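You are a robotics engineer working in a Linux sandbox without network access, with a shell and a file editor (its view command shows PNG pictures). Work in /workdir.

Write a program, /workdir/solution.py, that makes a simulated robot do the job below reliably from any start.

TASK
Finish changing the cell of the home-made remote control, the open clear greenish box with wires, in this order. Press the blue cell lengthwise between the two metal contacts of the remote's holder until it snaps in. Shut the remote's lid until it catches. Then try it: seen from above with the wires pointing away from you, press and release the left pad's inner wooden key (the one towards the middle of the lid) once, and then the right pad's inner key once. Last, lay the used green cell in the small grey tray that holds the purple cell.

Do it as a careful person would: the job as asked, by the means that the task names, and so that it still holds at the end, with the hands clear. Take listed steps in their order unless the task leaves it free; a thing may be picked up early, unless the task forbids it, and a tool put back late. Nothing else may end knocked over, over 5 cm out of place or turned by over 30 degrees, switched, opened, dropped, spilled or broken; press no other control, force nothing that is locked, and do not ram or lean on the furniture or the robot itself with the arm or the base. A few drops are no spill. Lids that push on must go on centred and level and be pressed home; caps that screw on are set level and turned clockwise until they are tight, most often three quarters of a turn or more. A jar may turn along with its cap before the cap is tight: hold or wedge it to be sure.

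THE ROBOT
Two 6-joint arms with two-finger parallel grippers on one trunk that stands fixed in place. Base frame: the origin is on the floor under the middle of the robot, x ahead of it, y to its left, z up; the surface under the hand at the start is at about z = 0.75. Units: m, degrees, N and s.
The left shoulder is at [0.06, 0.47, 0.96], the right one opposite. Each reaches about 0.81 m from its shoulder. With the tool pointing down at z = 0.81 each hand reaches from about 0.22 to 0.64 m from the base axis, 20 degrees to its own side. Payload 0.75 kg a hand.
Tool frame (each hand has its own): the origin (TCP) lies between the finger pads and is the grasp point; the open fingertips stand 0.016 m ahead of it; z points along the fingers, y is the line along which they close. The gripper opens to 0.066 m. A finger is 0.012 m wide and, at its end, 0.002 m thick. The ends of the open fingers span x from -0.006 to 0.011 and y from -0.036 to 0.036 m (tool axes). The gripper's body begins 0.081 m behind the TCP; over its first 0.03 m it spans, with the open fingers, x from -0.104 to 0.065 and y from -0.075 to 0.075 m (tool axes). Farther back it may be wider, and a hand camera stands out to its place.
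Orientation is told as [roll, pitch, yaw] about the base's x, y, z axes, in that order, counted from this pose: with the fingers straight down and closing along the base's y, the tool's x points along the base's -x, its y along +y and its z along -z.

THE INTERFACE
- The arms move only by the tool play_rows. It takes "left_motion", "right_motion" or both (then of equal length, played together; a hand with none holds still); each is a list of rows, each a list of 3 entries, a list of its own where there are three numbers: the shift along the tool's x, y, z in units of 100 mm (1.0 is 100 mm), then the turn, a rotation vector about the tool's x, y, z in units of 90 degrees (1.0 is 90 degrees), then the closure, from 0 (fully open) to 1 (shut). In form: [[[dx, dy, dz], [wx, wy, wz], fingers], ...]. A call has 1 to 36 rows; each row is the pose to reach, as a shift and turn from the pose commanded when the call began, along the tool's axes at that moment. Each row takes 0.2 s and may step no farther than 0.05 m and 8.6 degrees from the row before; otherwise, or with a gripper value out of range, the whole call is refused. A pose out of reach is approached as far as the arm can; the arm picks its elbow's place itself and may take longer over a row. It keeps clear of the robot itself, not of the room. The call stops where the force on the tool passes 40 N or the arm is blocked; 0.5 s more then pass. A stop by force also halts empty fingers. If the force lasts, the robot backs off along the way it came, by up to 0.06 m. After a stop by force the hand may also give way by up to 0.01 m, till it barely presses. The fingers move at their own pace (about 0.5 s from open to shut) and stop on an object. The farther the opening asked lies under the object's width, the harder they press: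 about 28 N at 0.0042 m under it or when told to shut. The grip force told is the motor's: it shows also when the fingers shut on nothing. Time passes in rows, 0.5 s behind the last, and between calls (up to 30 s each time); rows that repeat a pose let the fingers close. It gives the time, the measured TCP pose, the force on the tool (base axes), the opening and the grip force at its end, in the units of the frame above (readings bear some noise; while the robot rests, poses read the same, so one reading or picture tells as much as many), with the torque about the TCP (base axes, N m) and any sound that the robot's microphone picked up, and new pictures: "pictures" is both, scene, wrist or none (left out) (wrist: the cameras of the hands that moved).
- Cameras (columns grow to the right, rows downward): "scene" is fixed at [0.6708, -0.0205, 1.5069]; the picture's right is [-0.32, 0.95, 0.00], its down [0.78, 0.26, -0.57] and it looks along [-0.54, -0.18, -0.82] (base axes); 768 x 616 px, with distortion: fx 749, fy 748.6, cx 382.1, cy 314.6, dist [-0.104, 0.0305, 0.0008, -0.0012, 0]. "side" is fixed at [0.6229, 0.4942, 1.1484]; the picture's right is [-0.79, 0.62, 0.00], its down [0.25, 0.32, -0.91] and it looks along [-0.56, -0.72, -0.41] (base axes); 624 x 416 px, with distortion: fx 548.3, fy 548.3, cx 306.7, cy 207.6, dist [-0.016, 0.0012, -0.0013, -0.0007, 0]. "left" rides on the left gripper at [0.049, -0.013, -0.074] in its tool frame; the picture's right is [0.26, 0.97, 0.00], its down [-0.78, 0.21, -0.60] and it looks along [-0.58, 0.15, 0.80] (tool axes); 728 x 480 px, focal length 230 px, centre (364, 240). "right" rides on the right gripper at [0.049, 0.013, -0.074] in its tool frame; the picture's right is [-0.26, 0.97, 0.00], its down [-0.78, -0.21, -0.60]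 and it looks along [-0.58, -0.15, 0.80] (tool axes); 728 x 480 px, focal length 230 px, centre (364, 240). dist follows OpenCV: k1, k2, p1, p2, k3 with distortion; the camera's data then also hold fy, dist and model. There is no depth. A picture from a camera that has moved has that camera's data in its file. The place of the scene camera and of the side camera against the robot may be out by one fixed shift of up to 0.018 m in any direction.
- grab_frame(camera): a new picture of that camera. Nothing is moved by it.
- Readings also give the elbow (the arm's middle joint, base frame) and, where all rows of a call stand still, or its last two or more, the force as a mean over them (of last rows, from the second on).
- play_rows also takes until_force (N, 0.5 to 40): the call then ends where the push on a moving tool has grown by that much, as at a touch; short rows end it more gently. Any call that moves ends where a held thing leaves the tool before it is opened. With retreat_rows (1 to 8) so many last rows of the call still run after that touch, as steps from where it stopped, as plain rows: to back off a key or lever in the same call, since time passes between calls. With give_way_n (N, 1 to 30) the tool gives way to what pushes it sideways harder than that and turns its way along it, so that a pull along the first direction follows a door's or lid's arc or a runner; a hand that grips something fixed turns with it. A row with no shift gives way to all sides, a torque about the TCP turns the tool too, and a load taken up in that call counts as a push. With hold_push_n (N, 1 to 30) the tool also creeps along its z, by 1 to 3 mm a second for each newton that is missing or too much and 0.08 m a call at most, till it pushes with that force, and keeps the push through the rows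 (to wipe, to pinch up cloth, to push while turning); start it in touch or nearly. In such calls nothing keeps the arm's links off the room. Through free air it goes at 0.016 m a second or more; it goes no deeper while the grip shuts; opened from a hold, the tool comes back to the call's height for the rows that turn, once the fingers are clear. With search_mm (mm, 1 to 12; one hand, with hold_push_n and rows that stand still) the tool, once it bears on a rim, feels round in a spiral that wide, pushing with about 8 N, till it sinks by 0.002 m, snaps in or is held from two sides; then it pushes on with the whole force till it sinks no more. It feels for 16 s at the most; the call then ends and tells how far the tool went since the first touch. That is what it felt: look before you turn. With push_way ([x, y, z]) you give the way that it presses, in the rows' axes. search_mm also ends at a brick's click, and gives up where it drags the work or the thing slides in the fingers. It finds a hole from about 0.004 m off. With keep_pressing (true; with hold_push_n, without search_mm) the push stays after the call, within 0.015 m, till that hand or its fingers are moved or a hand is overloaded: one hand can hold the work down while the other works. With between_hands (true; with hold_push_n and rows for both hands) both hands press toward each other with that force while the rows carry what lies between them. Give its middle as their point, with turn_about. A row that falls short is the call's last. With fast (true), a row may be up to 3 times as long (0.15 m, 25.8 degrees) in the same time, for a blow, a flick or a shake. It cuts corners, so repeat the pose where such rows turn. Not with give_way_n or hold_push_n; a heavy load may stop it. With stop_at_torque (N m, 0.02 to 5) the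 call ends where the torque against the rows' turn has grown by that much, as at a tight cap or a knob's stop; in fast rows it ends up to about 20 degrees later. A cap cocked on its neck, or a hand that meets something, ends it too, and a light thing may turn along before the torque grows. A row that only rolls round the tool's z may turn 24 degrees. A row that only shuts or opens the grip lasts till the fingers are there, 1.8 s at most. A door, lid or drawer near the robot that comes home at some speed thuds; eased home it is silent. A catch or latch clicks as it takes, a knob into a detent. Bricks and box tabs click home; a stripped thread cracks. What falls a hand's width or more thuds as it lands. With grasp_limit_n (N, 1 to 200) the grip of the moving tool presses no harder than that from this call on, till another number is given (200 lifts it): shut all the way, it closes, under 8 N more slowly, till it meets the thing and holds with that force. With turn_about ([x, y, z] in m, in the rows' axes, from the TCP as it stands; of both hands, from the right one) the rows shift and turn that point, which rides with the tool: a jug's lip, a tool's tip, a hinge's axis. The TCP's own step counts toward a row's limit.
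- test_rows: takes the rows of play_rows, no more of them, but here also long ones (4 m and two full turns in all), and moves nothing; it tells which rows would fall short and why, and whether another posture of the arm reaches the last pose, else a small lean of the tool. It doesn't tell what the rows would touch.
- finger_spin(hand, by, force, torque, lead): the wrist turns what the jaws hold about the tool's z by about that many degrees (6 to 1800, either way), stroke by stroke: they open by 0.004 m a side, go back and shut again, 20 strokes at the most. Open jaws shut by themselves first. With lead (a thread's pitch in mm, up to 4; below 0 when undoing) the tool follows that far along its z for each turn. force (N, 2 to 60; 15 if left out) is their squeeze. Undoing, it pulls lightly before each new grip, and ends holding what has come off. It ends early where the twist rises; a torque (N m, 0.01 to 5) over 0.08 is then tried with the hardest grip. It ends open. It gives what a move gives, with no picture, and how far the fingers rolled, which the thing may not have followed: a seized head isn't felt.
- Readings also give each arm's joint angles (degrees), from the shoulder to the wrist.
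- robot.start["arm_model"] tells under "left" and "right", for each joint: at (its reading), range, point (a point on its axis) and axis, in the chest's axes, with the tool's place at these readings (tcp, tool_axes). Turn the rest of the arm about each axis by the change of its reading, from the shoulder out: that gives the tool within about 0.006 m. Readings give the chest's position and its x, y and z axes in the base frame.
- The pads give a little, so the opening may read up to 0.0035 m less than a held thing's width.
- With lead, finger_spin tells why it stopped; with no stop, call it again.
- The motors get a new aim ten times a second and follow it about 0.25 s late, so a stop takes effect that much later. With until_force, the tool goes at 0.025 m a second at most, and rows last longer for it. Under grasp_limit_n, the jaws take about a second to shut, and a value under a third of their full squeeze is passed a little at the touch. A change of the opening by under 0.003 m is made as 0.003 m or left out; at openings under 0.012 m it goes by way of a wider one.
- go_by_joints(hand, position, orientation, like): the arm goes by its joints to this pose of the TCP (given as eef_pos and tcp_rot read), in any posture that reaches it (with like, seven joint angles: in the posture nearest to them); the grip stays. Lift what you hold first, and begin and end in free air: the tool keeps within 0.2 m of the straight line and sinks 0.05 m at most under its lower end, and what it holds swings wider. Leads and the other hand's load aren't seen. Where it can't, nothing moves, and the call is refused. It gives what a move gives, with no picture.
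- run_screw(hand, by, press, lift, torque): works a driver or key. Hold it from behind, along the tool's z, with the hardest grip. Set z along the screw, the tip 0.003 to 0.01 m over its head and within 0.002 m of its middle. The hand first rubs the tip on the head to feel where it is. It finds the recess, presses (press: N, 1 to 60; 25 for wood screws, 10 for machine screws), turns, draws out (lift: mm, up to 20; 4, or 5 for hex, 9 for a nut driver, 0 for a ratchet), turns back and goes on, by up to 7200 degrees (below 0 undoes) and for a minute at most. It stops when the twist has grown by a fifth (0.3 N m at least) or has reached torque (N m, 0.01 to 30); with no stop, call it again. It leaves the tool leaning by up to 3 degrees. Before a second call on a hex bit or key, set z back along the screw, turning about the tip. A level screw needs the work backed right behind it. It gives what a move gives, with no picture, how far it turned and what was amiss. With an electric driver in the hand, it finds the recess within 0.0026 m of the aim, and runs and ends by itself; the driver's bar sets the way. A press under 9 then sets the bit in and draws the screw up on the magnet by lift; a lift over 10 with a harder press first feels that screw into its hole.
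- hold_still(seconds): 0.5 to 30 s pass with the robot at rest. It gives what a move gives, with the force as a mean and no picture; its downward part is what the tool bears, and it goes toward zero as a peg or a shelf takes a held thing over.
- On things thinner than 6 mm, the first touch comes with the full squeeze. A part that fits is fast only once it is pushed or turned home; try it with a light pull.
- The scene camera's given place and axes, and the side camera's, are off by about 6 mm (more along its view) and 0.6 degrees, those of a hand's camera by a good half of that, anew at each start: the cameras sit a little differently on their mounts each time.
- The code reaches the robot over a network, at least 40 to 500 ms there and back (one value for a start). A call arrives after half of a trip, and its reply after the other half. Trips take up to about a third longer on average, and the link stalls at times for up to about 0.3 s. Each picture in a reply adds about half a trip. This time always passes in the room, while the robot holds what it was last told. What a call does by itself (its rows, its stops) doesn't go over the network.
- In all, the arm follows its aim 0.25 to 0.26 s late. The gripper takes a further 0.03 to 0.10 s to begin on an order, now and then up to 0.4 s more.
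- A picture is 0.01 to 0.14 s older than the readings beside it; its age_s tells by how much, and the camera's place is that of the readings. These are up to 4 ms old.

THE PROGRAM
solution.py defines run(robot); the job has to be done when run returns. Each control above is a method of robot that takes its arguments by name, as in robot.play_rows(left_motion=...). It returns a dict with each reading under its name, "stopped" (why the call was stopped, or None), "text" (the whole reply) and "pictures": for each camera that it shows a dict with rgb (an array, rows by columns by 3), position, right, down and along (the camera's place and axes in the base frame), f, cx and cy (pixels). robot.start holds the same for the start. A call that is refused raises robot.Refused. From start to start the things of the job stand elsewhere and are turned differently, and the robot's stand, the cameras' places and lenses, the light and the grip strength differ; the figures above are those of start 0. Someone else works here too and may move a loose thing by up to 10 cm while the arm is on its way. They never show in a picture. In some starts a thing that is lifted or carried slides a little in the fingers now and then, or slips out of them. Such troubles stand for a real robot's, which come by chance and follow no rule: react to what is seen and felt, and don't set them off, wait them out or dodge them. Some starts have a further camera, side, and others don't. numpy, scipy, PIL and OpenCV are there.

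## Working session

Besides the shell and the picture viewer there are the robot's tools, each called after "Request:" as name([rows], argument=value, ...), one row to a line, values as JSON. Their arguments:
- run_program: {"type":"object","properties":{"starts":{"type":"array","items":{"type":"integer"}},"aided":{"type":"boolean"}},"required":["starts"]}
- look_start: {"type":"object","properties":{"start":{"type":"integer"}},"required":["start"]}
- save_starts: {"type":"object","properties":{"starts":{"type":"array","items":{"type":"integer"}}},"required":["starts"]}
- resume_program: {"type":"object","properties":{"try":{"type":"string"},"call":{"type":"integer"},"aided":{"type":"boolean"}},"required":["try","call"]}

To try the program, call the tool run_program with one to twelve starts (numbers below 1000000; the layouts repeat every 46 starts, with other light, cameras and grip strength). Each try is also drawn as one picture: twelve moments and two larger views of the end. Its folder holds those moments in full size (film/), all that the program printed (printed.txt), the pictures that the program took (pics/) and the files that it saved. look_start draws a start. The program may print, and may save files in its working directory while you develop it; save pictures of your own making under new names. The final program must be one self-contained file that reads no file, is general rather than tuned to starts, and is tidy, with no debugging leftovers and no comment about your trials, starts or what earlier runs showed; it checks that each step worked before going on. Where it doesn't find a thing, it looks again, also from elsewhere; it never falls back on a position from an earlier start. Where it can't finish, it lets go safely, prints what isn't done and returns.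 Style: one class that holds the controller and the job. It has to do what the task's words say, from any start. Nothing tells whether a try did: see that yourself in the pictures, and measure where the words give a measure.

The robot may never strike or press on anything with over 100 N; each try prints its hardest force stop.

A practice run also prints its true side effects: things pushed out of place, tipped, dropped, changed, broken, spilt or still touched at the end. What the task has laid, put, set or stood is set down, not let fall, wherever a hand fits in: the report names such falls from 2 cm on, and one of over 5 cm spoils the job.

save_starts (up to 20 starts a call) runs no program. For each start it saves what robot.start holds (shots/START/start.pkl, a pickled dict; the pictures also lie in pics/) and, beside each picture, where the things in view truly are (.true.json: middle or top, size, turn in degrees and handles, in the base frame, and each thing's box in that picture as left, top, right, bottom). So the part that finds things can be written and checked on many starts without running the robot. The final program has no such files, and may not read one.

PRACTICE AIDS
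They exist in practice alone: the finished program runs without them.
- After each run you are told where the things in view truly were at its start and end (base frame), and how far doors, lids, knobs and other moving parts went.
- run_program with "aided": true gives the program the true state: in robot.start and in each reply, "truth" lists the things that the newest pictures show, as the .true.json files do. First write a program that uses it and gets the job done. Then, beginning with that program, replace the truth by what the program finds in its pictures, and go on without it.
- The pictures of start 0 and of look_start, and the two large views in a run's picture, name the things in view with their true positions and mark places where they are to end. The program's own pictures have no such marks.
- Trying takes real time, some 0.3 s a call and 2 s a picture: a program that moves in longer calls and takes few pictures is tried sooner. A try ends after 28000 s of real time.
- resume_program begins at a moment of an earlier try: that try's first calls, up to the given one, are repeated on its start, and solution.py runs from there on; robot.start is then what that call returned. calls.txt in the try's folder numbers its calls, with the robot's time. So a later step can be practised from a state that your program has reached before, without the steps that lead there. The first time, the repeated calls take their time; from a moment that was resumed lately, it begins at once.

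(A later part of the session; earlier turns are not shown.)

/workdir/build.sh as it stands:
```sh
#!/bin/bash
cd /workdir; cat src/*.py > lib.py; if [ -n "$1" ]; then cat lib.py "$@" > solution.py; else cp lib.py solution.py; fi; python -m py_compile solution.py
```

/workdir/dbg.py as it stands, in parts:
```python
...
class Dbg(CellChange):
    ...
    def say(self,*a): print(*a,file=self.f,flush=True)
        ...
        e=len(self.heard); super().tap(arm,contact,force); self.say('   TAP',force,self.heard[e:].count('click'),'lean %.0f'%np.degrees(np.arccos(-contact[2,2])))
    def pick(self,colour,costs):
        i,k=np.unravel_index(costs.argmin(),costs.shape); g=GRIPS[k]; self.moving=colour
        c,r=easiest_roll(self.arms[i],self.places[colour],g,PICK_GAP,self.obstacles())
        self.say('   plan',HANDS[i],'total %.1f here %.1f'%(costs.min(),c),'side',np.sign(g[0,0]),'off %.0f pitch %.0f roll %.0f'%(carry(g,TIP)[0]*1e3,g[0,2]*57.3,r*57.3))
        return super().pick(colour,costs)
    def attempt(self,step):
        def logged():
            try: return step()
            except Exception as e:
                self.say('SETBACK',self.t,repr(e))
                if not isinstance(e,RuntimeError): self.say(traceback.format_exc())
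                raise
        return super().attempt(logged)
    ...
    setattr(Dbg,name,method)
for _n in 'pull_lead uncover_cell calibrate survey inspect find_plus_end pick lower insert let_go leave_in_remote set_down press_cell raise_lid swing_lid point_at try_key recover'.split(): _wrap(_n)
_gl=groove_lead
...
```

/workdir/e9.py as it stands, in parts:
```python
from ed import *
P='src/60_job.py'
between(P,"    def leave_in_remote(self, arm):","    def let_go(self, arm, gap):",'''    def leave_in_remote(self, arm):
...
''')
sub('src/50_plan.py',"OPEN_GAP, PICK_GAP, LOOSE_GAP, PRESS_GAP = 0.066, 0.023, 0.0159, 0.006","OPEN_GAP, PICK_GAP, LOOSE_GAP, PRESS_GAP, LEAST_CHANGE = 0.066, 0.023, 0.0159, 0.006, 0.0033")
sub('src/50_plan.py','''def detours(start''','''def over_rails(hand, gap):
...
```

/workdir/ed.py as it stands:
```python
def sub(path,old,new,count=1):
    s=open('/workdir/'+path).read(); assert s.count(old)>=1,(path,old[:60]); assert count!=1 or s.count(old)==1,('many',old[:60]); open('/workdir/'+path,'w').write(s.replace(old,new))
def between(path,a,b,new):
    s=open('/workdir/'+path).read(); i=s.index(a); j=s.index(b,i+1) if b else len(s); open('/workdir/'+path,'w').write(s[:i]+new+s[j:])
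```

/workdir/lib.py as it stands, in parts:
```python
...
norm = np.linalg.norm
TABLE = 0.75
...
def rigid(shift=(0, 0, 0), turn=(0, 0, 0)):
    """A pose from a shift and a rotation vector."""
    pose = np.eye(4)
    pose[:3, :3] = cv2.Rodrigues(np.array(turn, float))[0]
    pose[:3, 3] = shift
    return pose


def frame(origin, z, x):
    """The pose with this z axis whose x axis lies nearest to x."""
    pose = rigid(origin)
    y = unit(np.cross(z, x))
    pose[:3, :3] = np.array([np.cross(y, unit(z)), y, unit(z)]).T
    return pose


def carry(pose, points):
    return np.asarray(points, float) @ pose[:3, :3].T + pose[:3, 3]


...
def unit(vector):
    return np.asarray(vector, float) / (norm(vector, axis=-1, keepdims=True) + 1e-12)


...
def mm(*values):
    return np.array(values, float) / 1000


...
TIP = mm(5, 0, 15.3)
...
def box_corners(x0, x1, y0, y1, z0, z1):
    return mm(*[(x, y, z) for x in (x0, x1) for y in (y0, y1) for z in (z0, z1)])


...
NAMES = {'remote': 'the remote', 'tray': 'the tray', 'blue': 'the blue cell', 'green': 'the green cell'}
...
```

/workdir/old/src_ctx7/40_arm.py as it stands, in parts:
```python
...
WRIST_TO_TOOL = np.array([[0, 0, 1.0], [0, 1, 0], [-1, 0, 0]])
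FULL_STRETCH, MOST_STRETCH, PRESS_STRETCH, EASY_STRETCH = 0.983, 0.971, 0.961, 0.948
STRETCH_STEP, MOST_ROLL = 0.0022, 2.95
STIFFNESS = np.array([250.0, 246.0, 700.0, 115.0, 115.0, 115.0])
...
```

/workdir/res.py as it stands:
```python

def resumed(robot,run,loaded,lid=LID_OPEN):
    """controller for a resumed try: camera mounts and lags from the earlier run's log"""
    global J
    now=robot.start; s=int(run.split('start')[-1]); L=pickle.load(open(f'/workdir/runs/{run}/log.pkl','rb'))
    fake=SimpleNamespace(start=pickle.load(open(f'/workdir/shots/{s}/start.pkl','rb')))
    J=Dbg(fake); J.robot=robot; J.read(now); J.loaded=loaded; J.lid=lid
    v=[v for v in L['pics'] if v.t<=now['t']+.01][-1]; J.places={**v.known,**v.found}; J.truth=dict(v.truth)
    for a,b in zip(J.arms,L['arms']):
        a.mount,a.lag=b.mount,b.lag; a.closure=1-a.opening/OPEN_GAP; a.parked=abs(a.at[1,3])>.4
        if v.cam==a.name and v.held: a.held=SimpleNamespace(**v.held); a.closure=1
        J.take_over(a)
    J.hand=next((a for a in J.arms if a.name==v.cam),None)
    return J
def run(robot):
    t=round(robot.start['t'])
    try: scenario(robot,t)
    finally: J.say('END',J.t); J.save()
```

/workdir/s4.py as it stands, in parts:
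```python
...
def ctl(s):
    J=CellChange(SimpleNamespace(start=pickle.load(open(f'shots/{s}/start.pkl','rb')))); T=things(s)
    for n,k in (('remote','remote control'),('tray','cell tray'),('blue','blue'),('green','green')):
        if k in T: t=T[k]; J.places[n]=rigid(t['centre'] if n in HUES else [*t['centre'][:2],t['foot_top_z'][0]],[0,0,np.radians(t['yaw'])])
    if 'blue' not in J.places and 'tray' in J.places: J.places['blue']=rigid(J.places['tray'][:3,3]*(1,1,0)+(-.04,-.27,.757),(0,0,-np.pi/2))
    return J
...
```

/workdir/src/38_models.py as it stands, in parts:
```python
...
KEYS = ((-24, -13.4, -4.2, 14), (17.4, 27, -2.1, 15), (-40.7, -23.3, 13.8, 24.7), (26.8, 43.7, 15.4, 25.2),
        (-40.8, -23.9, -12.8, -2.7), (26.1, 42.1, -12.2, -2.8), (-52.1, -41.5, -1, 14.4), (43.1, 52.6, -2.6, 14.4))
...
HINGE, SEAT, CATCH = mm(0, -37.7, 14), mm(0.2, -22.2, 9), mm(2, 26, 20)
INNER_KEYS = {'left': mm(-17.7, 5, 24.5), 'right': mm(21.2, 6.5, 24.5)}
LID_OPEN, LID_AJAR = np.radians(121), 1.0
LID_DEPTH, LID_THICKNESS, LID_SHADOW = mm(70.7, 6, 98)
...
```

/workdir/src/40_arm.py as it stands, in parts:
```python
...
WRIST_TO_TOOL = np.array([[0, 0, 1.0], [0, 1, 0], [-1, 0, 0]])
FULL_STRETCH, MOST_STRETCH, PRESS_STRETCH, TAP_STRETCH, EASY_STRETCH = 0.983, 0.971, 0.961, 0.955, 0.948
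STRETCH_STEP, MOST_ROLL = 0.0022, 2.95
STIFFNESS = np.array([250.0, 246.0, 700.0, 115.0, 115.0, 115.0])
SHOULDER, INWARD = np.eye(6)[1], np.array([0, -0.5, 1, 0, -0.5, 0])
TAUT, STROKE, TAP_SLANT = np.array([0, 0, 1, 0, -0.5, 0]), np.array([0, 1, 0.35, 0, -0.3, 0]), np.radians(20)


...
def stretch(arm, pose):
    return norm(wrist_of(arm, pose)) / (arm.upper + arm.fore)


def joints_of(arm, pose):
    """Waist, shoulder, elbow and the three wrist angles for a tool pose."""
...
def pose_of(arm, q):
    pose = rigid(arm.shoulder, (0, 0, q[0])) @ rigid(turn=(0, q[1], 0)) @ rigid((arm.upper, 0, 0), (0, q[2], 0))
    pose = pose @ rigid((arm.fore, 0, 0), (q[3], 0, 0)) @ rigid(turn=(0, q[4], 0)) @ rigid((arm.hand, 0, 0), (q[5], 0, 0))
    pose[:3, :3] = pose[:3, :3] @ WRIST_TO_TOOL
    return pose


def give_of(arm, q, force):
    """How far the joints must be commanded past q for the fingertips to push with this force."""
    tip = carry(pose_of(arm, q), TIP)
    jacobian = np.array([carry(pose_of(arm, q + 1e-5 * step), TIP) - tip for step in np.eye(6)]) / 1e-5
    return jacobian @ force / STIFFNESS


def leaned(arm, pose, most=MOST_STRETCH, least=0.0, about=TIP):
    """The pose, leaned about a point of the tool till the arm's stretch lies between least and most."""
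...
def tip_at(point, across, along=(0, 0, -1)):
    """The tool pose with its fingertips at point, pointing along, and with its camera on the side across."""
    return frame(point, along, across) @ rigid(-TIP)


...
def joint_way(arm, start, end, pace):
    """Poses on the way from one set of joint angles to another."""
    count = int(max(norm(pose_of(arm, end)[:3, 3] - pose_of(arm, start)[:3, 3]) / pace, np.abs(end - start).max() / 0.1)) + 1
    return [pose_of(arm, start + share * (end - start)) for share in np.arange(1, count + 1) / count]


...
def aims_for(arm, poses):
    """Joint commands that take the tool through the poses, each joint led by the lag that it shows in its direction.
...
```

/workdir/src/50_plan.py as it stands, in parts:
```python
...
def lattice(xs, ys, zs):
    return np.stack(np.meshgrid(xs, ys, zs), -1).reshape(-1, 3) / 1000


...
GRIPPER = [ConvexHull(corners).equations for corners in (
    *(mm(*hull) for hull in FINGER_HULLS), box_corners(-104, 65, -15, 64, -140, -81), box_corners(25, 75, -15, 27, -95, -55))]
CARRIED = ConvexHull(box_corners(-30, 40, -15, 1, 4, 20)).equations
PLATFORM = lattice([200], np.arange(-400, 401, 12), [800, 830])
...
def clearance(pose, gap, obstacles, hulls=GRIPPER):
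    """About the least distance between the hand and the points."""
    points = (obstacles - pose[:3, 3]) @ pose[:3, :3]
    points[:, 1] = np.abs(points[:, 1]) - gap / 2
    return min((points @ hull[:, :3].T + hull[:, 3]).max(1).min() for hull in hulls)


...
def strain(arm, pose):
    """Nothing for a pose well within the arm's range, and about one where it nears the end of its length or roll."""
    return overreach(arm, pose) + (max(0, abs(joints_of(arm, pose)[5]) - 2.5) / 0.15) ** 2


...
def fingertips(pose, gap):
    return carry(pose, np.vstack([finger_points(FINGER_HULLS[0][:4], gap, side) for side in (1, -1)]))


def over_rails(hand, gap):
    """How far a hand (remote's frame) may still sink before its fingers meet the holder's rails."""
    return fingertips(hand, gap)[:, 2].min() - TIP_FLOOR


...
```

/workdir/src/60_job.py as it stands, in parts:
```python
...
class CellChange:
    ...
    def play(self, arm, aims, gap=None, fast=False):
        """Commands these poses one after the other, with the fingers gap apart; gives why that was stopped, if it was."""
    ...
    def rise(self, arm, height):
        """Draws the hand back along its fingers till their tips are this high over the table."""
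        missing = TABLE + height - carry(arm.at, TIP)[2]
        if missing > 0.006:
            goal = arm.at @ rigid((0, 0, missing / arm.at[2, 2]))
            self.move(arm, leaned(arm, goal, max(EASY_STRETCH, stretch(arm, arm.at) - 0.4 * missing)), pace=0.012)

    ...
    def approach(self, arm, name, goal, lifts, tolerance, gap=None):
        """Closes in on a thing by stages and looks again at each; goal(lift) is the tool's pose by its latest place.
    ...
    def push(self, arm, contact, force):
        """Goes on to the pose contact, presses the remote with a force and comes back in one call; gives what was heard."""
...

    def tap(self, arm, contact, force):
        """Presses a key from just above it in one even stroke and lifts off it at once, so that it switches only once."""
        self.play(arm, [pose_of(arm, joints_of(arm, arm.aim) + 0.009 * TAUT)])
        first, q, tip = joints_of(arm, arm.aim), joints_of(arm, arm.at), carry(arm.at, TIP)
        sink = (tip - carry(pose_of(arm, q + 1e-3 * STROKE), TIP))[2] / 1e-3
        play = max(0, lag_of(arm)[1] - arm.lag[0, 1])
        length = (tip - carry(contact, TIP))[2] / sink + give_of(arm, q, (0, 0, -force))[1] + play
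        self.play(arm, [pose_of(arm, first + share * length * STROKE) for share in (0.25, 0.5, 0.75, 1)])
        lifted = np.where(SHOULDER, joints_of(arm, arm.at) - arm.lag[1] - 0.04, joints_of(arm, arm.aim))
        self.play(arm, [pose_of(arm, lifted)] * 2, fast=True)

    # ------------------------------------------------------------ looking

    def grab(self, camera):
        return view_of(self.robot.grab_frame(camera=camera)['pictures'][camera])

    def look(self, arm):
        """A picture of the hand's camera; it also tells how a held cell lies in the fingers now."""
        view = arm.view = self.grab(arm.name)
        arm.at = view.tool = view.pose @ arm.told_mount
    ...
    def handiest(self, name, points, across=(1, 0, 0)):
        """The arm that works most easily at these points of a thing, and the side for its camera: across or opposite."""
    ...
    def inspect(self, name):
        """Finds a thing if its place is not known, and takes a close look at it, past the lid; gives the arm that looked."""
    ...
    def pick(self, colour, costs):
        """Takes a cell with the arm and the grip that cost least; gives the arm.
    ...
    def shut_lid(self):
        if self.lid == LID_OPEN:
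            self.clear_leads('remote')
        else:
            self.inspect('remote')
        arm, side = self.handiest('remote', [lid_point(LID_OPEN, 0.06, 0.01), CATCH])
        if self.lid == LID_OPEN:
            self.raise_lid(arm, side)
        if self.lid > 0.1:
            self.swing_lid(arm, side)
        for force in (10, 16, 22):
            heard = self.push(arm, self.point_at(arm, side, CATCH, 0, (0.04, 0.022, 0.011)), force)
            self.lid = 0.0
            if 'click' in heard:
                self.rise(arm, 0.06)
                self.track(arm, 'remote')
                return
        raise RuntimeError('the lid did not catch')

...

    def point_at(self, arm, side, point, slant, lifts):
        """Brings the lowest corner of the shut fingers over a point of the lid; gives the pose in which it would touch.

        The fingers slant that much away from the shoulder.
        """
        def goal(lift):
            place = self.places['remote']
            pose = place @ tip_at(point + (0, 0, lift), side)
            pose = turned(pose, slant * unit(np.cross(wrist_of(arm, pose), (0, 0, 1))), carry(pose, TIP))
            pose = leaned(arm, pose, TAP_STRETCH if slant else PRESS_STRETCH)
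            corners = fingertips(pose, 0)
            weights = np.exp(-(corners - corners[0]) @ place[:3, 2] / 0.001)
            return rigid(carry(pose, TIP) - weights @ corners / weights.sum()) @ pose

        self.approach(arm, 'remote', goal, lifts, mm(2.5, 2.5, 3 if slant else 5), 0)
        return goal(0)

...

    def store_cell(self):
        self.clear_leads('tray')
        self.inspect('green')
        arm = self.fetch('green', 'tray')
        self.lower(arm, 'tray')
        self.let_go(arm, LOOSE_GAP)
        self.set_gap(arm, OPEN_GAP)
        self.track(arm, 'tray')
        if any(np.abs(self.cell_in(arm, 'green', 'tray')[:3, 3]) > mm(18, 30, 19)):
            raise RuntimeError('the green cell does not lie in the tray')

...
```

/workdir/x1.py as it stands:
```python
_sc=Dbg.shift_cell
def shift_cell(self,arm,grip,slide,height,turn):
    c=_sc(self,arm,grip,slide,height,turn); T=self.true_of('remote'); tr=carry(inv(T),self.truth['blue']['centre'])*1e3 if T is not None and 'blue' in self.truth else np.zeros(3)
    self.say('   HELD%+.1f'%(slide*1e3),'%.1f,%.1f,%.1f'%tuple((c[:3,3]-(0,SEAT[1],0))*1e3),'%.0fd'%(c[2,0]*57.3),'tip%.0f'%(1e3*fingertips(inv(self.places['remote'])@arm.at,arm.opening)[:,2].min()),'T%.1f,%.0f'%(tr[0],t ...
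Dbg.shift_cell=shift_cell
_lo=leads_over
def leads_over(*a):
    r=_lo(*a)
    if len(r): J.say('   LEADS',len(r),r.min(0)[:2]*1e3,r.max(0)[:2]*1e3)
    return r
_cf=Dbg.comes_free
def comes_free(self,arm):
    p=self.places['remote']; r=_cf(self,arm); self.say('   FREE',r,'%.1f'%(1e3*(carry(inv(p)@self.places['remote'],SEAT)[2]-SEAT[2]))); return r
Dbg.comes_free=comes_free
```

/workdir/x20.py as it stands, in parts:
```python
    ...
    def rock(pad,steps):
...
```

View /workdir/v/a.png

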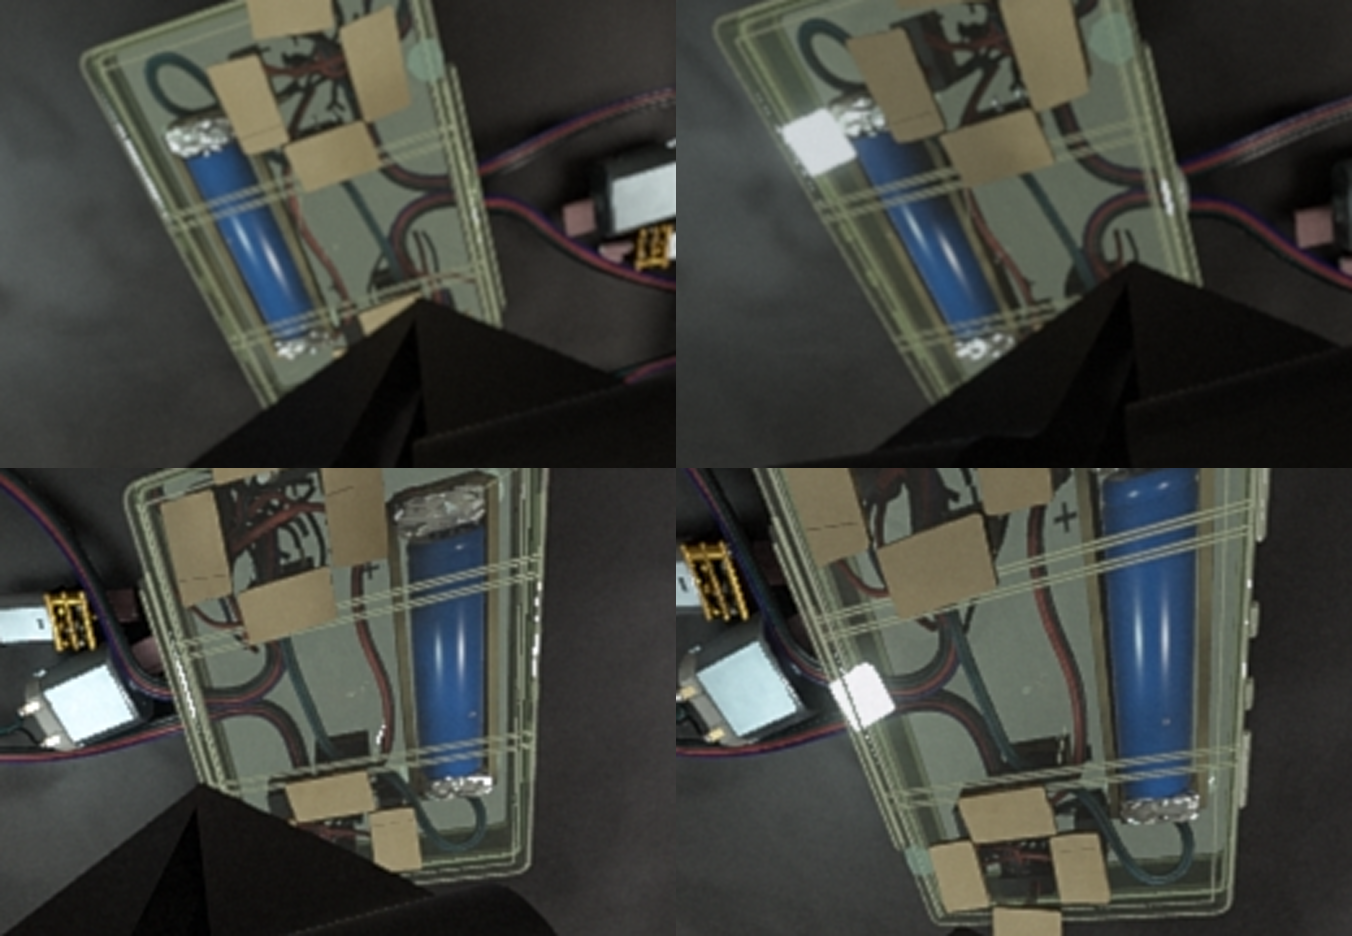

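```bash
cd /workdir; python3 - <<'EOF'
from ed import *
p='src/40_arm.py'
sub(p,'''FULL_STRETCH, MOST_STRETCH, PRESS_STRETCH, TAP_STRETCH, EASY_STRETCH = 0.983, 0.971, 0.961, 0.955, 0.948
''','''FULL_STRETCH, MOST_STRETCH, PRESS_STRETCH, EASY_STRETCH = 0.983, 0.971, 0.961, 0.948
''')
sub(p,'''TAUT, STROKE, TAP_SLANT = np.array([0, 0, 1, 0, -0.5, 0]), np.array([0, 1, 0.35, 0, -0.3, 0]), np.radians(20)
''','')
p='src/38_models.py'
sub(p,'''INNER_KEYS = {'left': mm(-17.7, 5, 24.5), 'right': mm(21.2, 6.5, 24.5)}
''','''INNER_KEYS = {'left': mm(-18.2, 5, 20), 'right': mm(21.7, 6.5, 20)}
# Shifts from the left pad's inner key to bare places on the lid; they are mirrored for the right pad.
BRACES = [mm(x, y, 0) for x, y in ((-9, -28), (1, -29), (11, -25), (19, -17), (22, -7), (21, 1), (20, 10), (16, 18), (11, 21))]
''')
p='src/50_plan.py'
sub(p,'''CARRIED = ''','''BODY = np.vstack([box_corners(-104, 65, -75, 75, -111, -81), box_corners(25, 75, -37, 37, -95, -55)])
CARRIED = ''')
sub(p,'''def over_rails(hand, gap):''','''def lowest_tip(pose, gap):
    """The lowest corner of the fingertips, or the middle of several that are about as low."""
    corners = fingertips(pose, gap)
    weights = np.exp((corners[:, 2].min() - corners[:, 2]) / 0.001)
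    return weights @ corners / weights.sum()


def braced(key, brace, side, height, lean):
    """The tool's pose in the remote with one finger on the lid at key + brace and the other that high over the lid at key.

    The hand leans about the line through both fingertips.
    """
    line = unit((0, 0, height) - brace)
    pose = rigid(turn=lean * line) @ frame((0, 0, 0), line[2] * line - (0, 0, 1), np.cross(brace, (0, 0, side)))
    return rigid(key + 1.04 * brace - lowest_tip(pose, norm(brace))) @ pose


def rocking(arm, place, key, brace, side):
    """Braced poses that lower the free finger onto the key. The hand leans away from the shoulder as far as its reach
    needs, and more at first, so that the shoulder never has to rise."""
    outward = np.sign(np.cross(place[:3, :3] @ brace, arm.shoulder - place[:3, 3])[2])
    poses, lean, shoulder = [], 0.17, np.inf
    for height in np.linspace(0.0015, 0.0085, 7):
        for lean in np.arange(lean, 0.85, 0.004):
            pose = braced(key, brace, side, height, outward * lean)
            if stretch(arm, place @ pose) < PRESS_STRETCH and joints_of(arm, place @ pose)[1] < shoulder - 0.001:
                break
        poses, shoulder = [pose] + poses, joints_of(arm, place @ pose)[1]
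    return poses


def easiest_rocking(arm, place, key):
    """The fingers' gap and the poses in the remote for rocking a finger onto a key with the least lean and strain."""
    def cost(option):
        first, last = place @ option[1][0], place @ option[1][-1]
        low = max(0, TABLE + 0.04 - carry(first, BODY)[:, 2].min())
        turn = abs(joints_of(arm, first)[5] - joints_of(arm, arm.at)[5])
        return (norm(first[:2, 2]) / 0.4) ** 2 + strain(arm, first) + strain(arm, last) + (low / 0.015) ** 2 + 0.05 * turn

    braces = np.array(BRACES) * (-np.sign(key[0]), 1, 1)
    return min(((norm(brace), rocking(arm, place, key, brace, side)) for brace in braces for side in (1, -1)), key=cost)


def over_rails(hand, gap):''')
p='src/60_job.py'
between(p,'    def tap(self, arm, contact, force):','    # ------------------------------------------------------------ looking','''    def rock(self, arm, poses, force):
        """Braces a finger in the first pose, goes through the others under a force and lifts the hand off at once."""
        down = joint_way(arm, joints_of(arm, arm.at), joints_of(arm, poses[0]), 0.004)
        aims, landed = aims_for(arm, down + poses[1:])[0], len(aims_for(arm, down)[0])
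        give = give_of(arm, joints_of(arm, poses[-1]), -force * self.places['remote'][:3, 2])
        aims[landed:] = [aims[landed - 1] + share * give for share in (0.5, 1, 1, 1)] + [q + give for q in aims[landed:]]
        self.play(arm, [pose_of(arm, q) for q in aims + aims[-1:]])
        lifted = np.where(SHOULDER, joints_of(arm, arm.at) - arm.lag[1] - 0.04, joints_of(arm, arm.aim))
        self.play(arm, [pose_of(arm, lifted)] * 2, fast=True)

''')
sub(p,'''            heard = self.push(arm, self.point_at(arm, side, CATCH, 0, (0.04, 0.022, 0.011)), force)
''','''            heard = self.press_lid(arm, side, force)
''')
between(p,'    def point_at(self, arm, side, point, slant, lifts):','    def store_cell(self):','''    def press_lid(self, arm, side, force):
        """Presses the lid over its catch with the shut fingers; gives what was heard."""
        def goal(lift):
            pose = leaned(arm, self.places['remote'] @ tip_at(CATCH + (0, 0, lift), side), PRESS_STRETCH)
            return rigid(carry(pose, TIP) - lowest_tip(pose, 0)) @ pose

        self.approach(arm, 'remote', goal, (0.04, 0.022, 0.011), mm(2.5, 2.5, 5), 0)
        return self.push(arm, goal(0), force)

    def try_key(self, pad):
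        """Presses a pad's inner key, never again once it has clicked.

        The arm's tremor would switch the key twice, so one finger is braced on the lid and the other rocked onto the key.
        """
        earlier = self.heard_before.setdefault(pad, len(self.heard))
        if 'click' in self.heard[earlier:]:
            return
        if 'remote' in self.missing:
            self.inspect('remote')
        arm, planned = self.handiest('remote', list(INNER_KEYS.values()))[0], self.places['remote']
        gap, poses = easiest_rocking(arm, planned, INNER_KEYS[pad])

        def goal(lift):
            if norm(self.places['remote'][:3, 3] - planned[:3, 3]) > 0.02:
                raise RuntimeError('the remote has moved')
            return self.places['remote'] @ rigid((0, 0, lift)) @ poses[0]

        self.approach(arm, 'remote', goal, (0.03, 0.009), mm(2.5, 2.5, 3), gap)
        if 'click' not in self.heard[earlier:]:
            self.rock(arm, [self.places['remote'] @ pose for pose in poses], 10)
        if 'click' not in self.heard[earlier:]:
            raise RuntimeError('the key did not click')

''')
sub('dbg.py',"raise_lid swing_lid point_at try_key","raise_lid swing_lid press_lid try_key")
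between('dbg.py',"    def tap(self","    def pick(self,colour,costs):","""    def rock(self,arm,poses,force):
        e=len(self.heard); n=len(self.calls); super().rock(arm,poses,force); c=[(c['r'].get('heard') or '').count('click') for c in self.calls[n:]]
        r=self.calls[n]; self.say('   TAP',c,'lean %.0f'%np.degrees(np.arccos(-poses[0][2,2])),'F%.0f'%norm(r['r'][arm.name+'_force']),'gap%.0f'%(arm.opening*1e3))
""")
EOF
./build.sh; cat s4.py | head -20; cat > t10.py <<'EOF'
from s4 import *
import time
for s in range(40):
    J=ctl(s); P=J.places['remote']; o=[]
    arm=J.handiest('remote',list(INNER_KEYS.values()))[0]
    for pad in INNER_KEYS:
        t=time.time(); gap,ps=easiest_rocking(arm,P,INNER_KEYS[pad]); a,b=P@ps[0],P@ps[-1]; q=np.array([joints_of(arm,P@p) for p in ps])
        others=np.vstack([lattice(np.linspace(*k[:2],6),np.linspace(*k[2:],6),[26]) for i,k in enumerate(KEYS) if i!=(pad=='right')])
        o.append('g%.0f L%.0f>%.0f s%.3f low%.0f r%.1f cl%.0f dq%.2f %.1fs'%(gap*1e3,np.degrees(np.arccos(-a[2,2])),np.degrees(np.arccos(-b[2,2])),stretch(arm,b),1e3*(carry(a,BODY)[:,2].min()-TABLE),q[0,5],1e3*min(clearance(p,gap,others,GRIPPER[:2]) for p in ps),np.abs(np.diff(q,axis=0)).max(),time.time()-t))
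    print(s,*o,sep=' | ')
EOF
python t10.py
```

```text
from show import *
import json,glob
from geo import truth
def things(s):
    T={}
    for f in glob.glob(f'shots/{s}/pics/*.true.json'):
        d=json.load(open(f)); d=d if isinstance(d,list) else d.get('things',d)
        for t in d:
            n=t['name']
            if n=='lithium cell': n='purple' if t['centre'][2]>.759 and t['centre'][1]>0.03 and abs(t['yaw']+89)<3 else 'blue' if t['yaw']==-90 and t['centre'][1]<0 else 'green'
            if 'centre' in t: T[n]=t
    return T
def ctl(s):
    J=CellChange(SimpleNamespace(start=pickle.load(open(f'shots/{s}/start.pkl','rb')))); T=things(s)
    for n,k in (('remote','remote control'),('tray','cell tray'),('blue','blue'),('green','green')):
        if k in T: t=T[k]; J.places[n]=rigid(t['centre'] if n in HUES else [*t['centre'][:2],t['foot_top_z'][0]],[0,0,np.radians(t['yaw'])])
    if 'blue' not in J.places and 'tray' in J.places: J.places['blue']=rigid(J.places['tray'][:3,3]*(1,1,0)+(-.04,-.27,.757),(0,0,-np.pi/2))
    return J
if __name__=='__main__':
  for s in (0,5,7,9,10,11,13,14,19,21,22,25,29,30,33,34,36,38):
0 | g29 L19>10 s0.817 low70 r-0.4 cl4 dq0.06 0.1s | g29 L19>10 s0.788 low78 r1.6 cl5 dq0.06 0.3s
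1 | g29 L21>14 s0.961 low69 r-2.5 cl4 dq0.05 0.3s | g29 L32>28 s0.961 low44 r0.3 cl3 dq0.06 0.3s
2 | g27 L20>10 s0.927 low69 r-0.2 cl-0 dq0.05 0.1s | g29 L19>10 s0.864 low70 r-0.1 cl5 dq0.06 0.3s
3 | g24 L22>10 s0.909 low65 r0.1 cl4 dq0.06 0.3s | g24 L22>10 s0.950 low67 r-1.1 cl1 dq0.08 0.1s
4 | g24 L22>10 s0.650 low66 r0.2 cl4 dq0.11 0.4s | g24 L22>10 s0.691 low72 r1.5 cl1 dq0.07 0.2s
5 | g27 L20>10 s0.873 low69 r0.1 cl-0 dq0.06 0.1s | g29 L20>10 s0.813 low68 r0.2 cl5 dq0.06 0.3s
6 | g24 L27>19 s0.960 low54 r0.1 cl4 dq0.06 0.3s | g25 L33>28 s0.960 low44 r0.0 cl1 dq0.07 0.3s
7 | g25 L26>19 s0.960 low56 r-0.1 cl0 dq0.06 0.3s | g24 L23>11 s0.960 low64 r-0.1 cl4 dq0.06 0.3s
8 | g29 L19>10 s0.729 low70 r1.3 cl3 dq0.06 0.2s | g29 L19>10 s0.752 low70 r0.7 cl5 dq0.07 0.1s
9 | g24 L23>13 s0.960 low64 r-0.2 cl4 dq0.06 0.3s | g23 L28>20 s0.960 low53 r0.2 cl1 dq0.07 0.3s
10 | g24 L22>10 s0.748 low67 r1.4 cl1 dq0.07 0.2s | g24 L23>10 s0.702 low65 r-0.3 cl4 dq0.10 0.3s
11 | g29 L19>10 s0.904 low70 r-0.8 cl4 dq0.05 0.1s | g29 L19>10 s0.892 low70 r-1.4 cl4 dq0.06 0.2s
12 | g29 L19>10 s0.660 low70 r-0.2 cl4 dq0.10 0.1s | g29 L19>10 s0.628 low78 r1.5 cl5 dq0.06 0.3s
13 | g29 L19>10 s0.714 low70 r0.7 cl3 dq0.08 0.3s | g29 L19>10 s0.758 low70 r0.7 cl4 dq0.06 0.1s
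14 | g24 L22>10 s0.826 low72 r1.6 cl4 dq0.07 0.2s | g24 L22>10 s0.805 low67 r0.4 cl5 dq0.09 0.2s
15 | g24 L22>10 s0.948 low67 r-0.2 cl4 dq0.06 0.2s | g23 L25>15 s0.960 low59 r0.2 cl1 dq0.07 0.2s
16 | g29 L31>27 s0.961 low42 r2.4 cl4 dq0.05 0.3s | g27 L27>21 s0.961 low54 r-0.5 cl3 dq0.06 0.3s
17 | g24 L22>10 s0.850 low67 r-0.2 cl4 dq0.08 0.3s | g24 L22>10 s0.893 low72 r-1.5 cl5 dq0.08 0.1s
18 | g25 L21>10 s0.767 low66 r0.2 cl1 dq0.07 0.1s | g24 L23>10 s0.715 low63 r-0.4 cl4 dq0.09 0.4s
19 | g24 L22>10 s0.820 low66 r0.1 cl4 dq0.07 0.3s | g24 L22>10 s0.873 low72 r1.3 cl1 dq0.08 0.1s
20 | g29 L19>10 s0.927 low70 r-0.6 cl2 dq0.05 0.0s | g29 L19>10 s0.882 low70 r-1.1 cl5 dq0.06 0.2s
21 | g29 L25>20 s0.960 low56 r-0.2 cl4 dq0.05 0.2s | g29 L19>10 s0.950 low78 r2.1 cl5 dq0.06 0.2s
22 | g24 L22>10 s0.880 low67 r-1.3 cl5 dq0.08 0.2s | g24 L22>10 s0.853 low67 r0.2 cl5 dq0.08 0.3s
23 | g29 L19>10 s0.959 low77 r2.2 cl2 dq0.06 0.1s | g29 L19>10 s0.931 low70 r-0.9 cl4 dq0.06 0.2s
24 | g25 L21>10 s0.836 low68 r-0.1 cl1 dq0.07 0.1s | g29 L22>10 s0.799 low62 r0.6 cl5 dq0.07 0.3s
25 | g29 L24>18 s0.960 low59 r0.1 cl3 dq0.05 0.3s | g29 L33>30 s0.960 low42 r0.2 cl3 dq0.06 0.3s
26 | g29 L19>10 s0.829 low70 r-0.5 cl4 dq0.06 0.1s | g29 L19>10 s0.807 low78 r1.5 cl5 dq0.06 0.2s
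27 | g29 L19>10 s0.920 low78 r-2.1 cl4 dq0.06 0.2s | g29 L20>12 s0.961 low74 r-2.5 cl4 dq0.05 0.1s
28 | g25 L27>21 s0.960 low52 r-2.3 cl4 dq0.07 0.3s | g23 L29>22 s0.960 low51 r-0.1 cl3 dq0.07 0.3s
29 | g29 L26>21 s0.960 low55 r0.1 cl4 dq0.05 0.3s | g27 L37>33 s0.960 low36 r0.4 cl1 dq0.07 0.3s
30 | g29 L23>10 s0.759 low61 r-0.7 cl4 dq0.08 0.4s | g25 L21>10 s0.791 low68 r0.0 cl1 dq0.07 0.1s
31 | g24 L22>10 s0.910 low67 r-0.1 cl5 dq0.06 0.2s | g24 L22>10 s0.943 low67 r1.5 cl5 dq0.09 0.1s
32 | g29 L20>10 s0.930 low68 r0.1 cl2 dq0.05 0.0s | g29 L19>10 s0.853 low70 r-0.1 cl5 dq0.06 0.3s
33 | g29 L19>10 s0.951 low70 r-1.2 cl4 dq0.07 0.2s | g29 L19>10 s0.949 low78 r-1.7 cl5 dq0.07 0.2s
34 | g29 L19>10 s0.938 low70 r1.3 cl3 dq0.07 0.2s | g29 L19>10 s0.948 low78 r-2.3 cl5 dq0.06 0.1s
35 | g24 L22>10 s0.880 low72 r1.5 cl5 dq0.08 0.2s | g24 L22>10 s0.841 low67 r-0.0 cl5 dq0.07 0.3s
36 | g29 L19>10 s0.788 low70 r0.1 cl4 dq0.06 0.0s | g29 L19>10 s0.728 low70 r-0.3 cl4 dq0.08 0.3s
37 | g29 L19>10 s0.916 low78 r1.8 cl4 dq0.07 0.1s | g29 L19>10 s0.923 low70 r1.3 cl5 dq0.07 0.1s
38 | g29 L19>10 s0.801 low70 r-0.5 cl4 dq0.07 0.1s | g29 L19>10 s0.779 low78 r1.5 cl5 dq0.06 0.2s
39 | g24 L22>10 s0.873 low67 r-0.7 cl5 dq0.07 0.2s | g24 L22>10 s0.870 low67 r0.7 cl5 dq0.07 0.2s
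```

```bash
cd /workdir; python3 - <<'EOF'
from ed import *
p='src/50_plan.py'
sub(p,"poses, lean, shoulder = [], 0.17, np.inf","poses, lean, shoulder = [], 0.21, np.inf")
between(p,'def easiest_rocking(arm, place, key):','def over_rails','''def easiest_rocking(arm, place, key):
    """The fingers' gap and the poses in the remote that press a key with little lean and well clear of the other keys."""
    tops = [lattice(np.linspace(*top[:2], 6), np.linspace(*top[2:], 6), [26]) for top in KEYS]
    others = np.vstack(sorted(tops, key=lambda top: norm(top.mean(0) - key))[1:])

    def cost(option):
        gap, poses = option
        first, last = place @ poses[0], place @ poses[-1]
        near = max(0, 0.006 - min(clearance(pose, gap, others) for pose in poses[:5]))
        low = max(0, TABLE + 0.04 - carry(first, BODY)[:, 2].min())
        turn = abs(joints_of(arm, first)[5] - joints_of(arm, arm.at)[5])
        awkward = (norm(first[:2, 2]) / 0.4) ** 2 + strain(arm, first) + strain(arm, last) + 0.05 * turn
        return awkward + (near / 0.003) ** 2 + (low / 0.015) ** 2

    braces = np.array(BRACES) * (-np.sign(key[0]), 1, 1)
    return min(((norm(brace), rocking(arm, place, key, brace, side)) for brace in braces for side in (1, -1)), key=cost)


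''')
EOF
./build.sh; sed -i 's/for p in ps),np.abs/for p in ps[:5]),np.abs/' t10.py; python t10.py | awk -F'|' '{print $1,$2,$3}' | awk '{printf "%s:%s,%s,%s,%s/%s,%s,%s,%s  ", $1,$2,$3,$5,$7,$10,$11,$13,$15; if(NR%2==0) print ""}'
cat > x21.py <<'EOF'


RUNS={295:'045_start16',129:'045_start39',168:'045_start4'}
def scenario(robot,t):
    run=RUNS[min(RUNS,key=lambda k:abs(k-t))]
    J=resumed(robot,run,True,0.0); J.missing=set(NAMES)-set(J.places); arm=J.hand
    for k in range(40):
        for pad in ('left','right'):
            J.heard_before.clear(); J.attempt(lambda:J.try_key(pad)); del J.pics[:]
EOF
./build.sh dbg.py res.py x21.py
```

```text
0:g29,L20>12,low67,cl6/g29,L20>12,low67,cl7  1:g29,L23>17,low60,cl6/g29,L32>28,low44,cl7  
2:g29,L21>12,low64,cl6/g29,L20>12,low67,cl6  3:g24,L23>13,low63,cl5/g22,L24>13,low65,cl4  
4:g24,L23>13,low63,cl5/g24,L23>13,low64,cl6  5:g29,L24>12,low60,cl6/g29,L21>12,low64,cl6  
6:g24,L27>19,low54,cl5/g25,L33>28,low44,cl2  7:g21,L33>25,low36,cl4/g24,L24>13,low62,cl5  
8:g29,L20>12,low67,cl7/g29,L20>12,low67,cl7  9:g24,L24>14,low62,cl6/g21,L30>22,low49,cl4  
10:g22,L24>13,low65,cl4/g24,L24>13,low62,cl5  11:g29,L20>12,low67,cl6/g29,L20>12,low67,cl7  
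12:g29,L20>12,low67,cl6/g29,L20>12,low67,cl7  13:g29,L20>12,low67,cl7/g29,L20>12,low67,cl7  
14:g24,L23>13,low68,cl6/g24,L23>13,low64,cl6  15:g24,L23>13,low63,cl6/g22,L30>22,low46,cl5  
16:g29,L33>29,low43,cl6/g27,L27>21,low54,cl6  17:g24,L23>13,low64,cl6/g24,L23>13,low68,cl6  
18:g22,L24>13,low65,cl4/g24,L25>13,low59,cl5  19:g24,L23>13,low63,cl5/g22,L24>13,low65,cl4  
20:g29,L20>12,low67,cl6/g29,L20>12,low67,cl7  21:g29,L26>21,low55,cl6/g29,L20>12,low67,cl7  
22:g24,L23>13,low64,cl6/g24,L23>13,low64,cl6  23:g29,L20>12,low73,cl6/g29,L20>12,low67,cl7  
24:g29,L27>12,low53,cl6/g29,L24>12,low59,cl6  25:g29,L24>18,low59,cl6/g29,L33>30,low42,cl7  
26:g29,L20>12,low73,cl6/g29,L20>12,low73,cl7  27:g29,L20>12,low67,cl7/g29,L20>12,low73,cl7  
28:g25,L27>21,low52,cl6/g25,L27>20,low53,cl6  29:g29,L26>21,low55,cl6/g27,L37>33,low36,cl4  
30:g29,L25>12,low57,cl6/g27,L24>12,low60,cl4  31:g24,L23>13,low64,cl6/g24,L23>13,low64,cl6  
32:g29,L21>12,low65,cl6/g29,L20>12,low67,cl6  33:g29,L20>12,low67,cl5/g27,L21>12,low66,cl6  
34:g29,L20>12,low67,cl7/g29,L20>12,low67,cl5  35:g24,L23>13,low68,cl6/g24,L23>13,low64,cl6  
36:g29,L20>12,low67,cl6/g29,L20>12,low67,cl7  37:g29,L20>12,low67,cl7/g29,L20>12,low73,cl7  
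38:g29,L20>12,low67,cl6/g29,L20>12,low67,cl7  39:g24,L23>13,low64,cl6/g24,L23>13,low64,cl6  
```

Request:
resume_program(try="045_start16", call=210, aided=true)

```text
start 16: the program ran to its end; ended at 1129 s after 604 calls; force stops 0; side effects: none; picture: runs/047_start16/film.png
truly, at the start (base frame, m): remote control middle [0.555, 0.03, 0.76], turned -169.0 degrees; remote control lid middle [0.544, 0.09, 0.792], turned to 120.2 degrees (shut 0.0, open 125.0); left pad inner key middle [0.559, 0.101, 0.795], slid to -0.0 (shut 0.0, open 0.002); right pad inner key middle [0.519, 0.094, 0.797], slid to -0.0 (shut 0.0, open 0.002); lithium cell middle [0.314, -0.003, 0.757], turned -3.0 degrees; cell tray top [0.39, 0.1, 0.753], turned -90.0 degrees; lithium cell middle [0.35, -0.17, 0.757], turned -90.0 degrees; near gear motor middle [0.475, -0.033, 0.755], turned 32.0 degrees; near gear motor flag middle [0.463, -0.014, 0.755], turned to 0.0 degrees (shut 0.0, open 360.0); near small motor middle [0.493, -0.025, 0.758], turned 14.0 degrees; near small motor flag middle [0.492, -0.02, 0.758], turned to -0.0 degrees (shut 0.0, open 360.0); cell tray middle [0.39, 0.1, 0.757], turned -90.0 degrees; lithium cell middle [0.414, 0.1, 0.761], turned -89.0 degrees; right pad forward key middle [0.506, 0.098, 0.809], slid to -0.0 (shut 0.0, open 0.002); right pad outer key middle [0.495, 0.089, 0.796], slid to -0.0 (shut 0.0, open 0.002); far gear motor middle [0.543, -0.075, 0.755], turned 5.0 degrees
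truly, at the end (base frame, m): remote control middle [0.518, 0.117, 0.76], turned -169.0 degrees; remote control lid middle [0.519, 0.118, 0.77], turned to -0.0 degrees (shut 0.0, open 125.0); left pad inner key middle [0.537, 0.115, 0.775], slid to -0.0 (shut 0.0, open 0.002); right pad inner key middle [0.498, 0.106, 0.775], slid to -0.0 (shut 0.0, open 0.002); lithium cell middle [0.314, -0.003, 0.757], turned -3.0 degrees; cell tray top [0.39, 0.1, 0.753], turned -90.0 degrees; right pad reverse key middle [0.484, 0.117, 0.775], slid to -0.0 (shut 0.0, open 0.002); right pad forward key middle [0.488, 0.09, 0.775], slid to -0.0 (shut 0.0, open 0.002); right pad outer key middle [0.473, 0.101, 0.775], slid to -0.0 (shut 0.0, open 0.002); lithium cell middle [0.514, 0.138, 0.759], turned -168.0 degrees; left pad reverse key middle [0.548, 0.13, 0.775], slid to -0.0 (shut 0.0, open 0.002); left pad forward key middle [0.553, 0.104, 0.775], slid to -0.0 (shut 0.0, open 0.002); left pad outer key middle [0.565, 0.119, 0.775], slid to -0.0 (shut 0.0, open 0.002); craft stick middle [0.49, 0.185, 0.751], turned -87.0 degrees; lithium cell middle [0.414, 0.1, 0.761], turned -89.0 degrees; craft stick middle [0.497, 0.212, 0.751], turned -80.0 degrees
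truly, parts that move: remote control lid turns from 0 (shut) to 125 (open) degrees: 120.2 at the start, -0 to 123 on the way, -0 at the end; left pad inner key slides from 0 (shut) to 2 (open) mm: -0 at the start, -0 to 1.5 on the way, -0 at the end; right pad inner key slides from 0 (shut) to 2 (open) mm: -0 at the start, -0 to 1.5 on the way, -0 at the end; near gear motor flag turns from 0 (shut) to 360 (open) degrees: 0 at the start, 0 to 0 on the way, 0 at the end; near small motor flag turns from 0 (shut) to 360 (open) degrees: -0 at the start, -0 to 1.11313e+06 on the way, 1.11313e+06 at the end; right pad forward key slides from 0 (shut) to 2 (open) mm: -0 at the start, -0 to -0 on the way, -0 at the end; right pad outer key slides from 0 (shut) to 2 (open) mm: -0 at the start, -0 to -0 on the way, -0 at the end; far gear motor flag turns from 0 (shut) to 360 (open) degrees: -0 at the start, -0 to -0 on the way, -0 at the end
```

```bash
cd /workdir; grep -E "TAP|SETBACK" runs/047_start16/log.txt | sed -E 's/ F[0-9]+//' | sort | uniq -c | sort -rn | head -40; grep -oE " F[0-9]+" runs/047_start16/log.txt | sort | uniq -c | tr '\n' ' '; sed -n 1,14p runs/047_start16/log.txt | cut -c1-160
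```

```text
     55    TAP [2, 0] lean 20 gap30
      4    TAP [2, 0] lean 26 gap30
      4    TAP [2, 0] lean 22 gap30
      3    TAP [2, 0] lean 27 gap30
      2    TAP [2, 0] lean 30 gap30
      2    TAP [2, 0] lean 29 gap30
      2    TAP [2, 0] lean 25 gap30
      2    TAP [2, 0] lean 23 gap30
      1    TAP [2, 0] lean 31 gap30
      1    TAP [2, 0] lean 31 gap29
      1    TAP [2, 0] lean 28 gap30
      1    TAP [2, 0] lean 28 gap27
      1    TAP [2, 0] lean 27 gap27
      1    TAP [2, 0] lean 24 gap30
      1  F12       1  F13       1  F14       4  F15       3  F16      10  F17      12  F18      16  F19      10  F20      11  F21       8  F22       3  F23   !! 294.8 None {'taken': ''}
try_key left t=297/1
     move left 305.7 34 err [-0.2  1.  -3.1] str 0.917 lean 32
   0 left remote [0.8] 0.0s d[4.5 0.4 1.7] tip[-25.2  -9.4  51.4] lid -0 rc [549  22] -168
   1 left remote [0.8] 0.0s d[ 0.2  0.4 -0.1] tip[-28.5  -7.2  36.1] lid -0 rc [549  22] -168
  !! 310.9 None {'heard': 'click, click'}
   TAP [2, 0] lean 31 F21 gap29
try_key right t=312/11
     move left 313.6 2 err [-1.5 -0.6 -5.6] str 0.955 lean 28
   0 left remote [0.75] 0.1s d[-4.5  1.8 -1.8] tip[ 9.1 -2.7 57. ] lid -0 rc [549  23] -168
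   1 left remote [0.74] 0.1s d[-0.1  0.1  0.9] tip[10.5 -5.9 34. ] lid -0 rc [549  23] -168
  !! 327.4 None {'heard': 'click, click'}
   TAP [2, 0] lean 28 F23 gap27
try_key left t=328/22
```

```bash
cd /workdir; ./build.sh dbg.py x1.py
```

```text
(no output)
```

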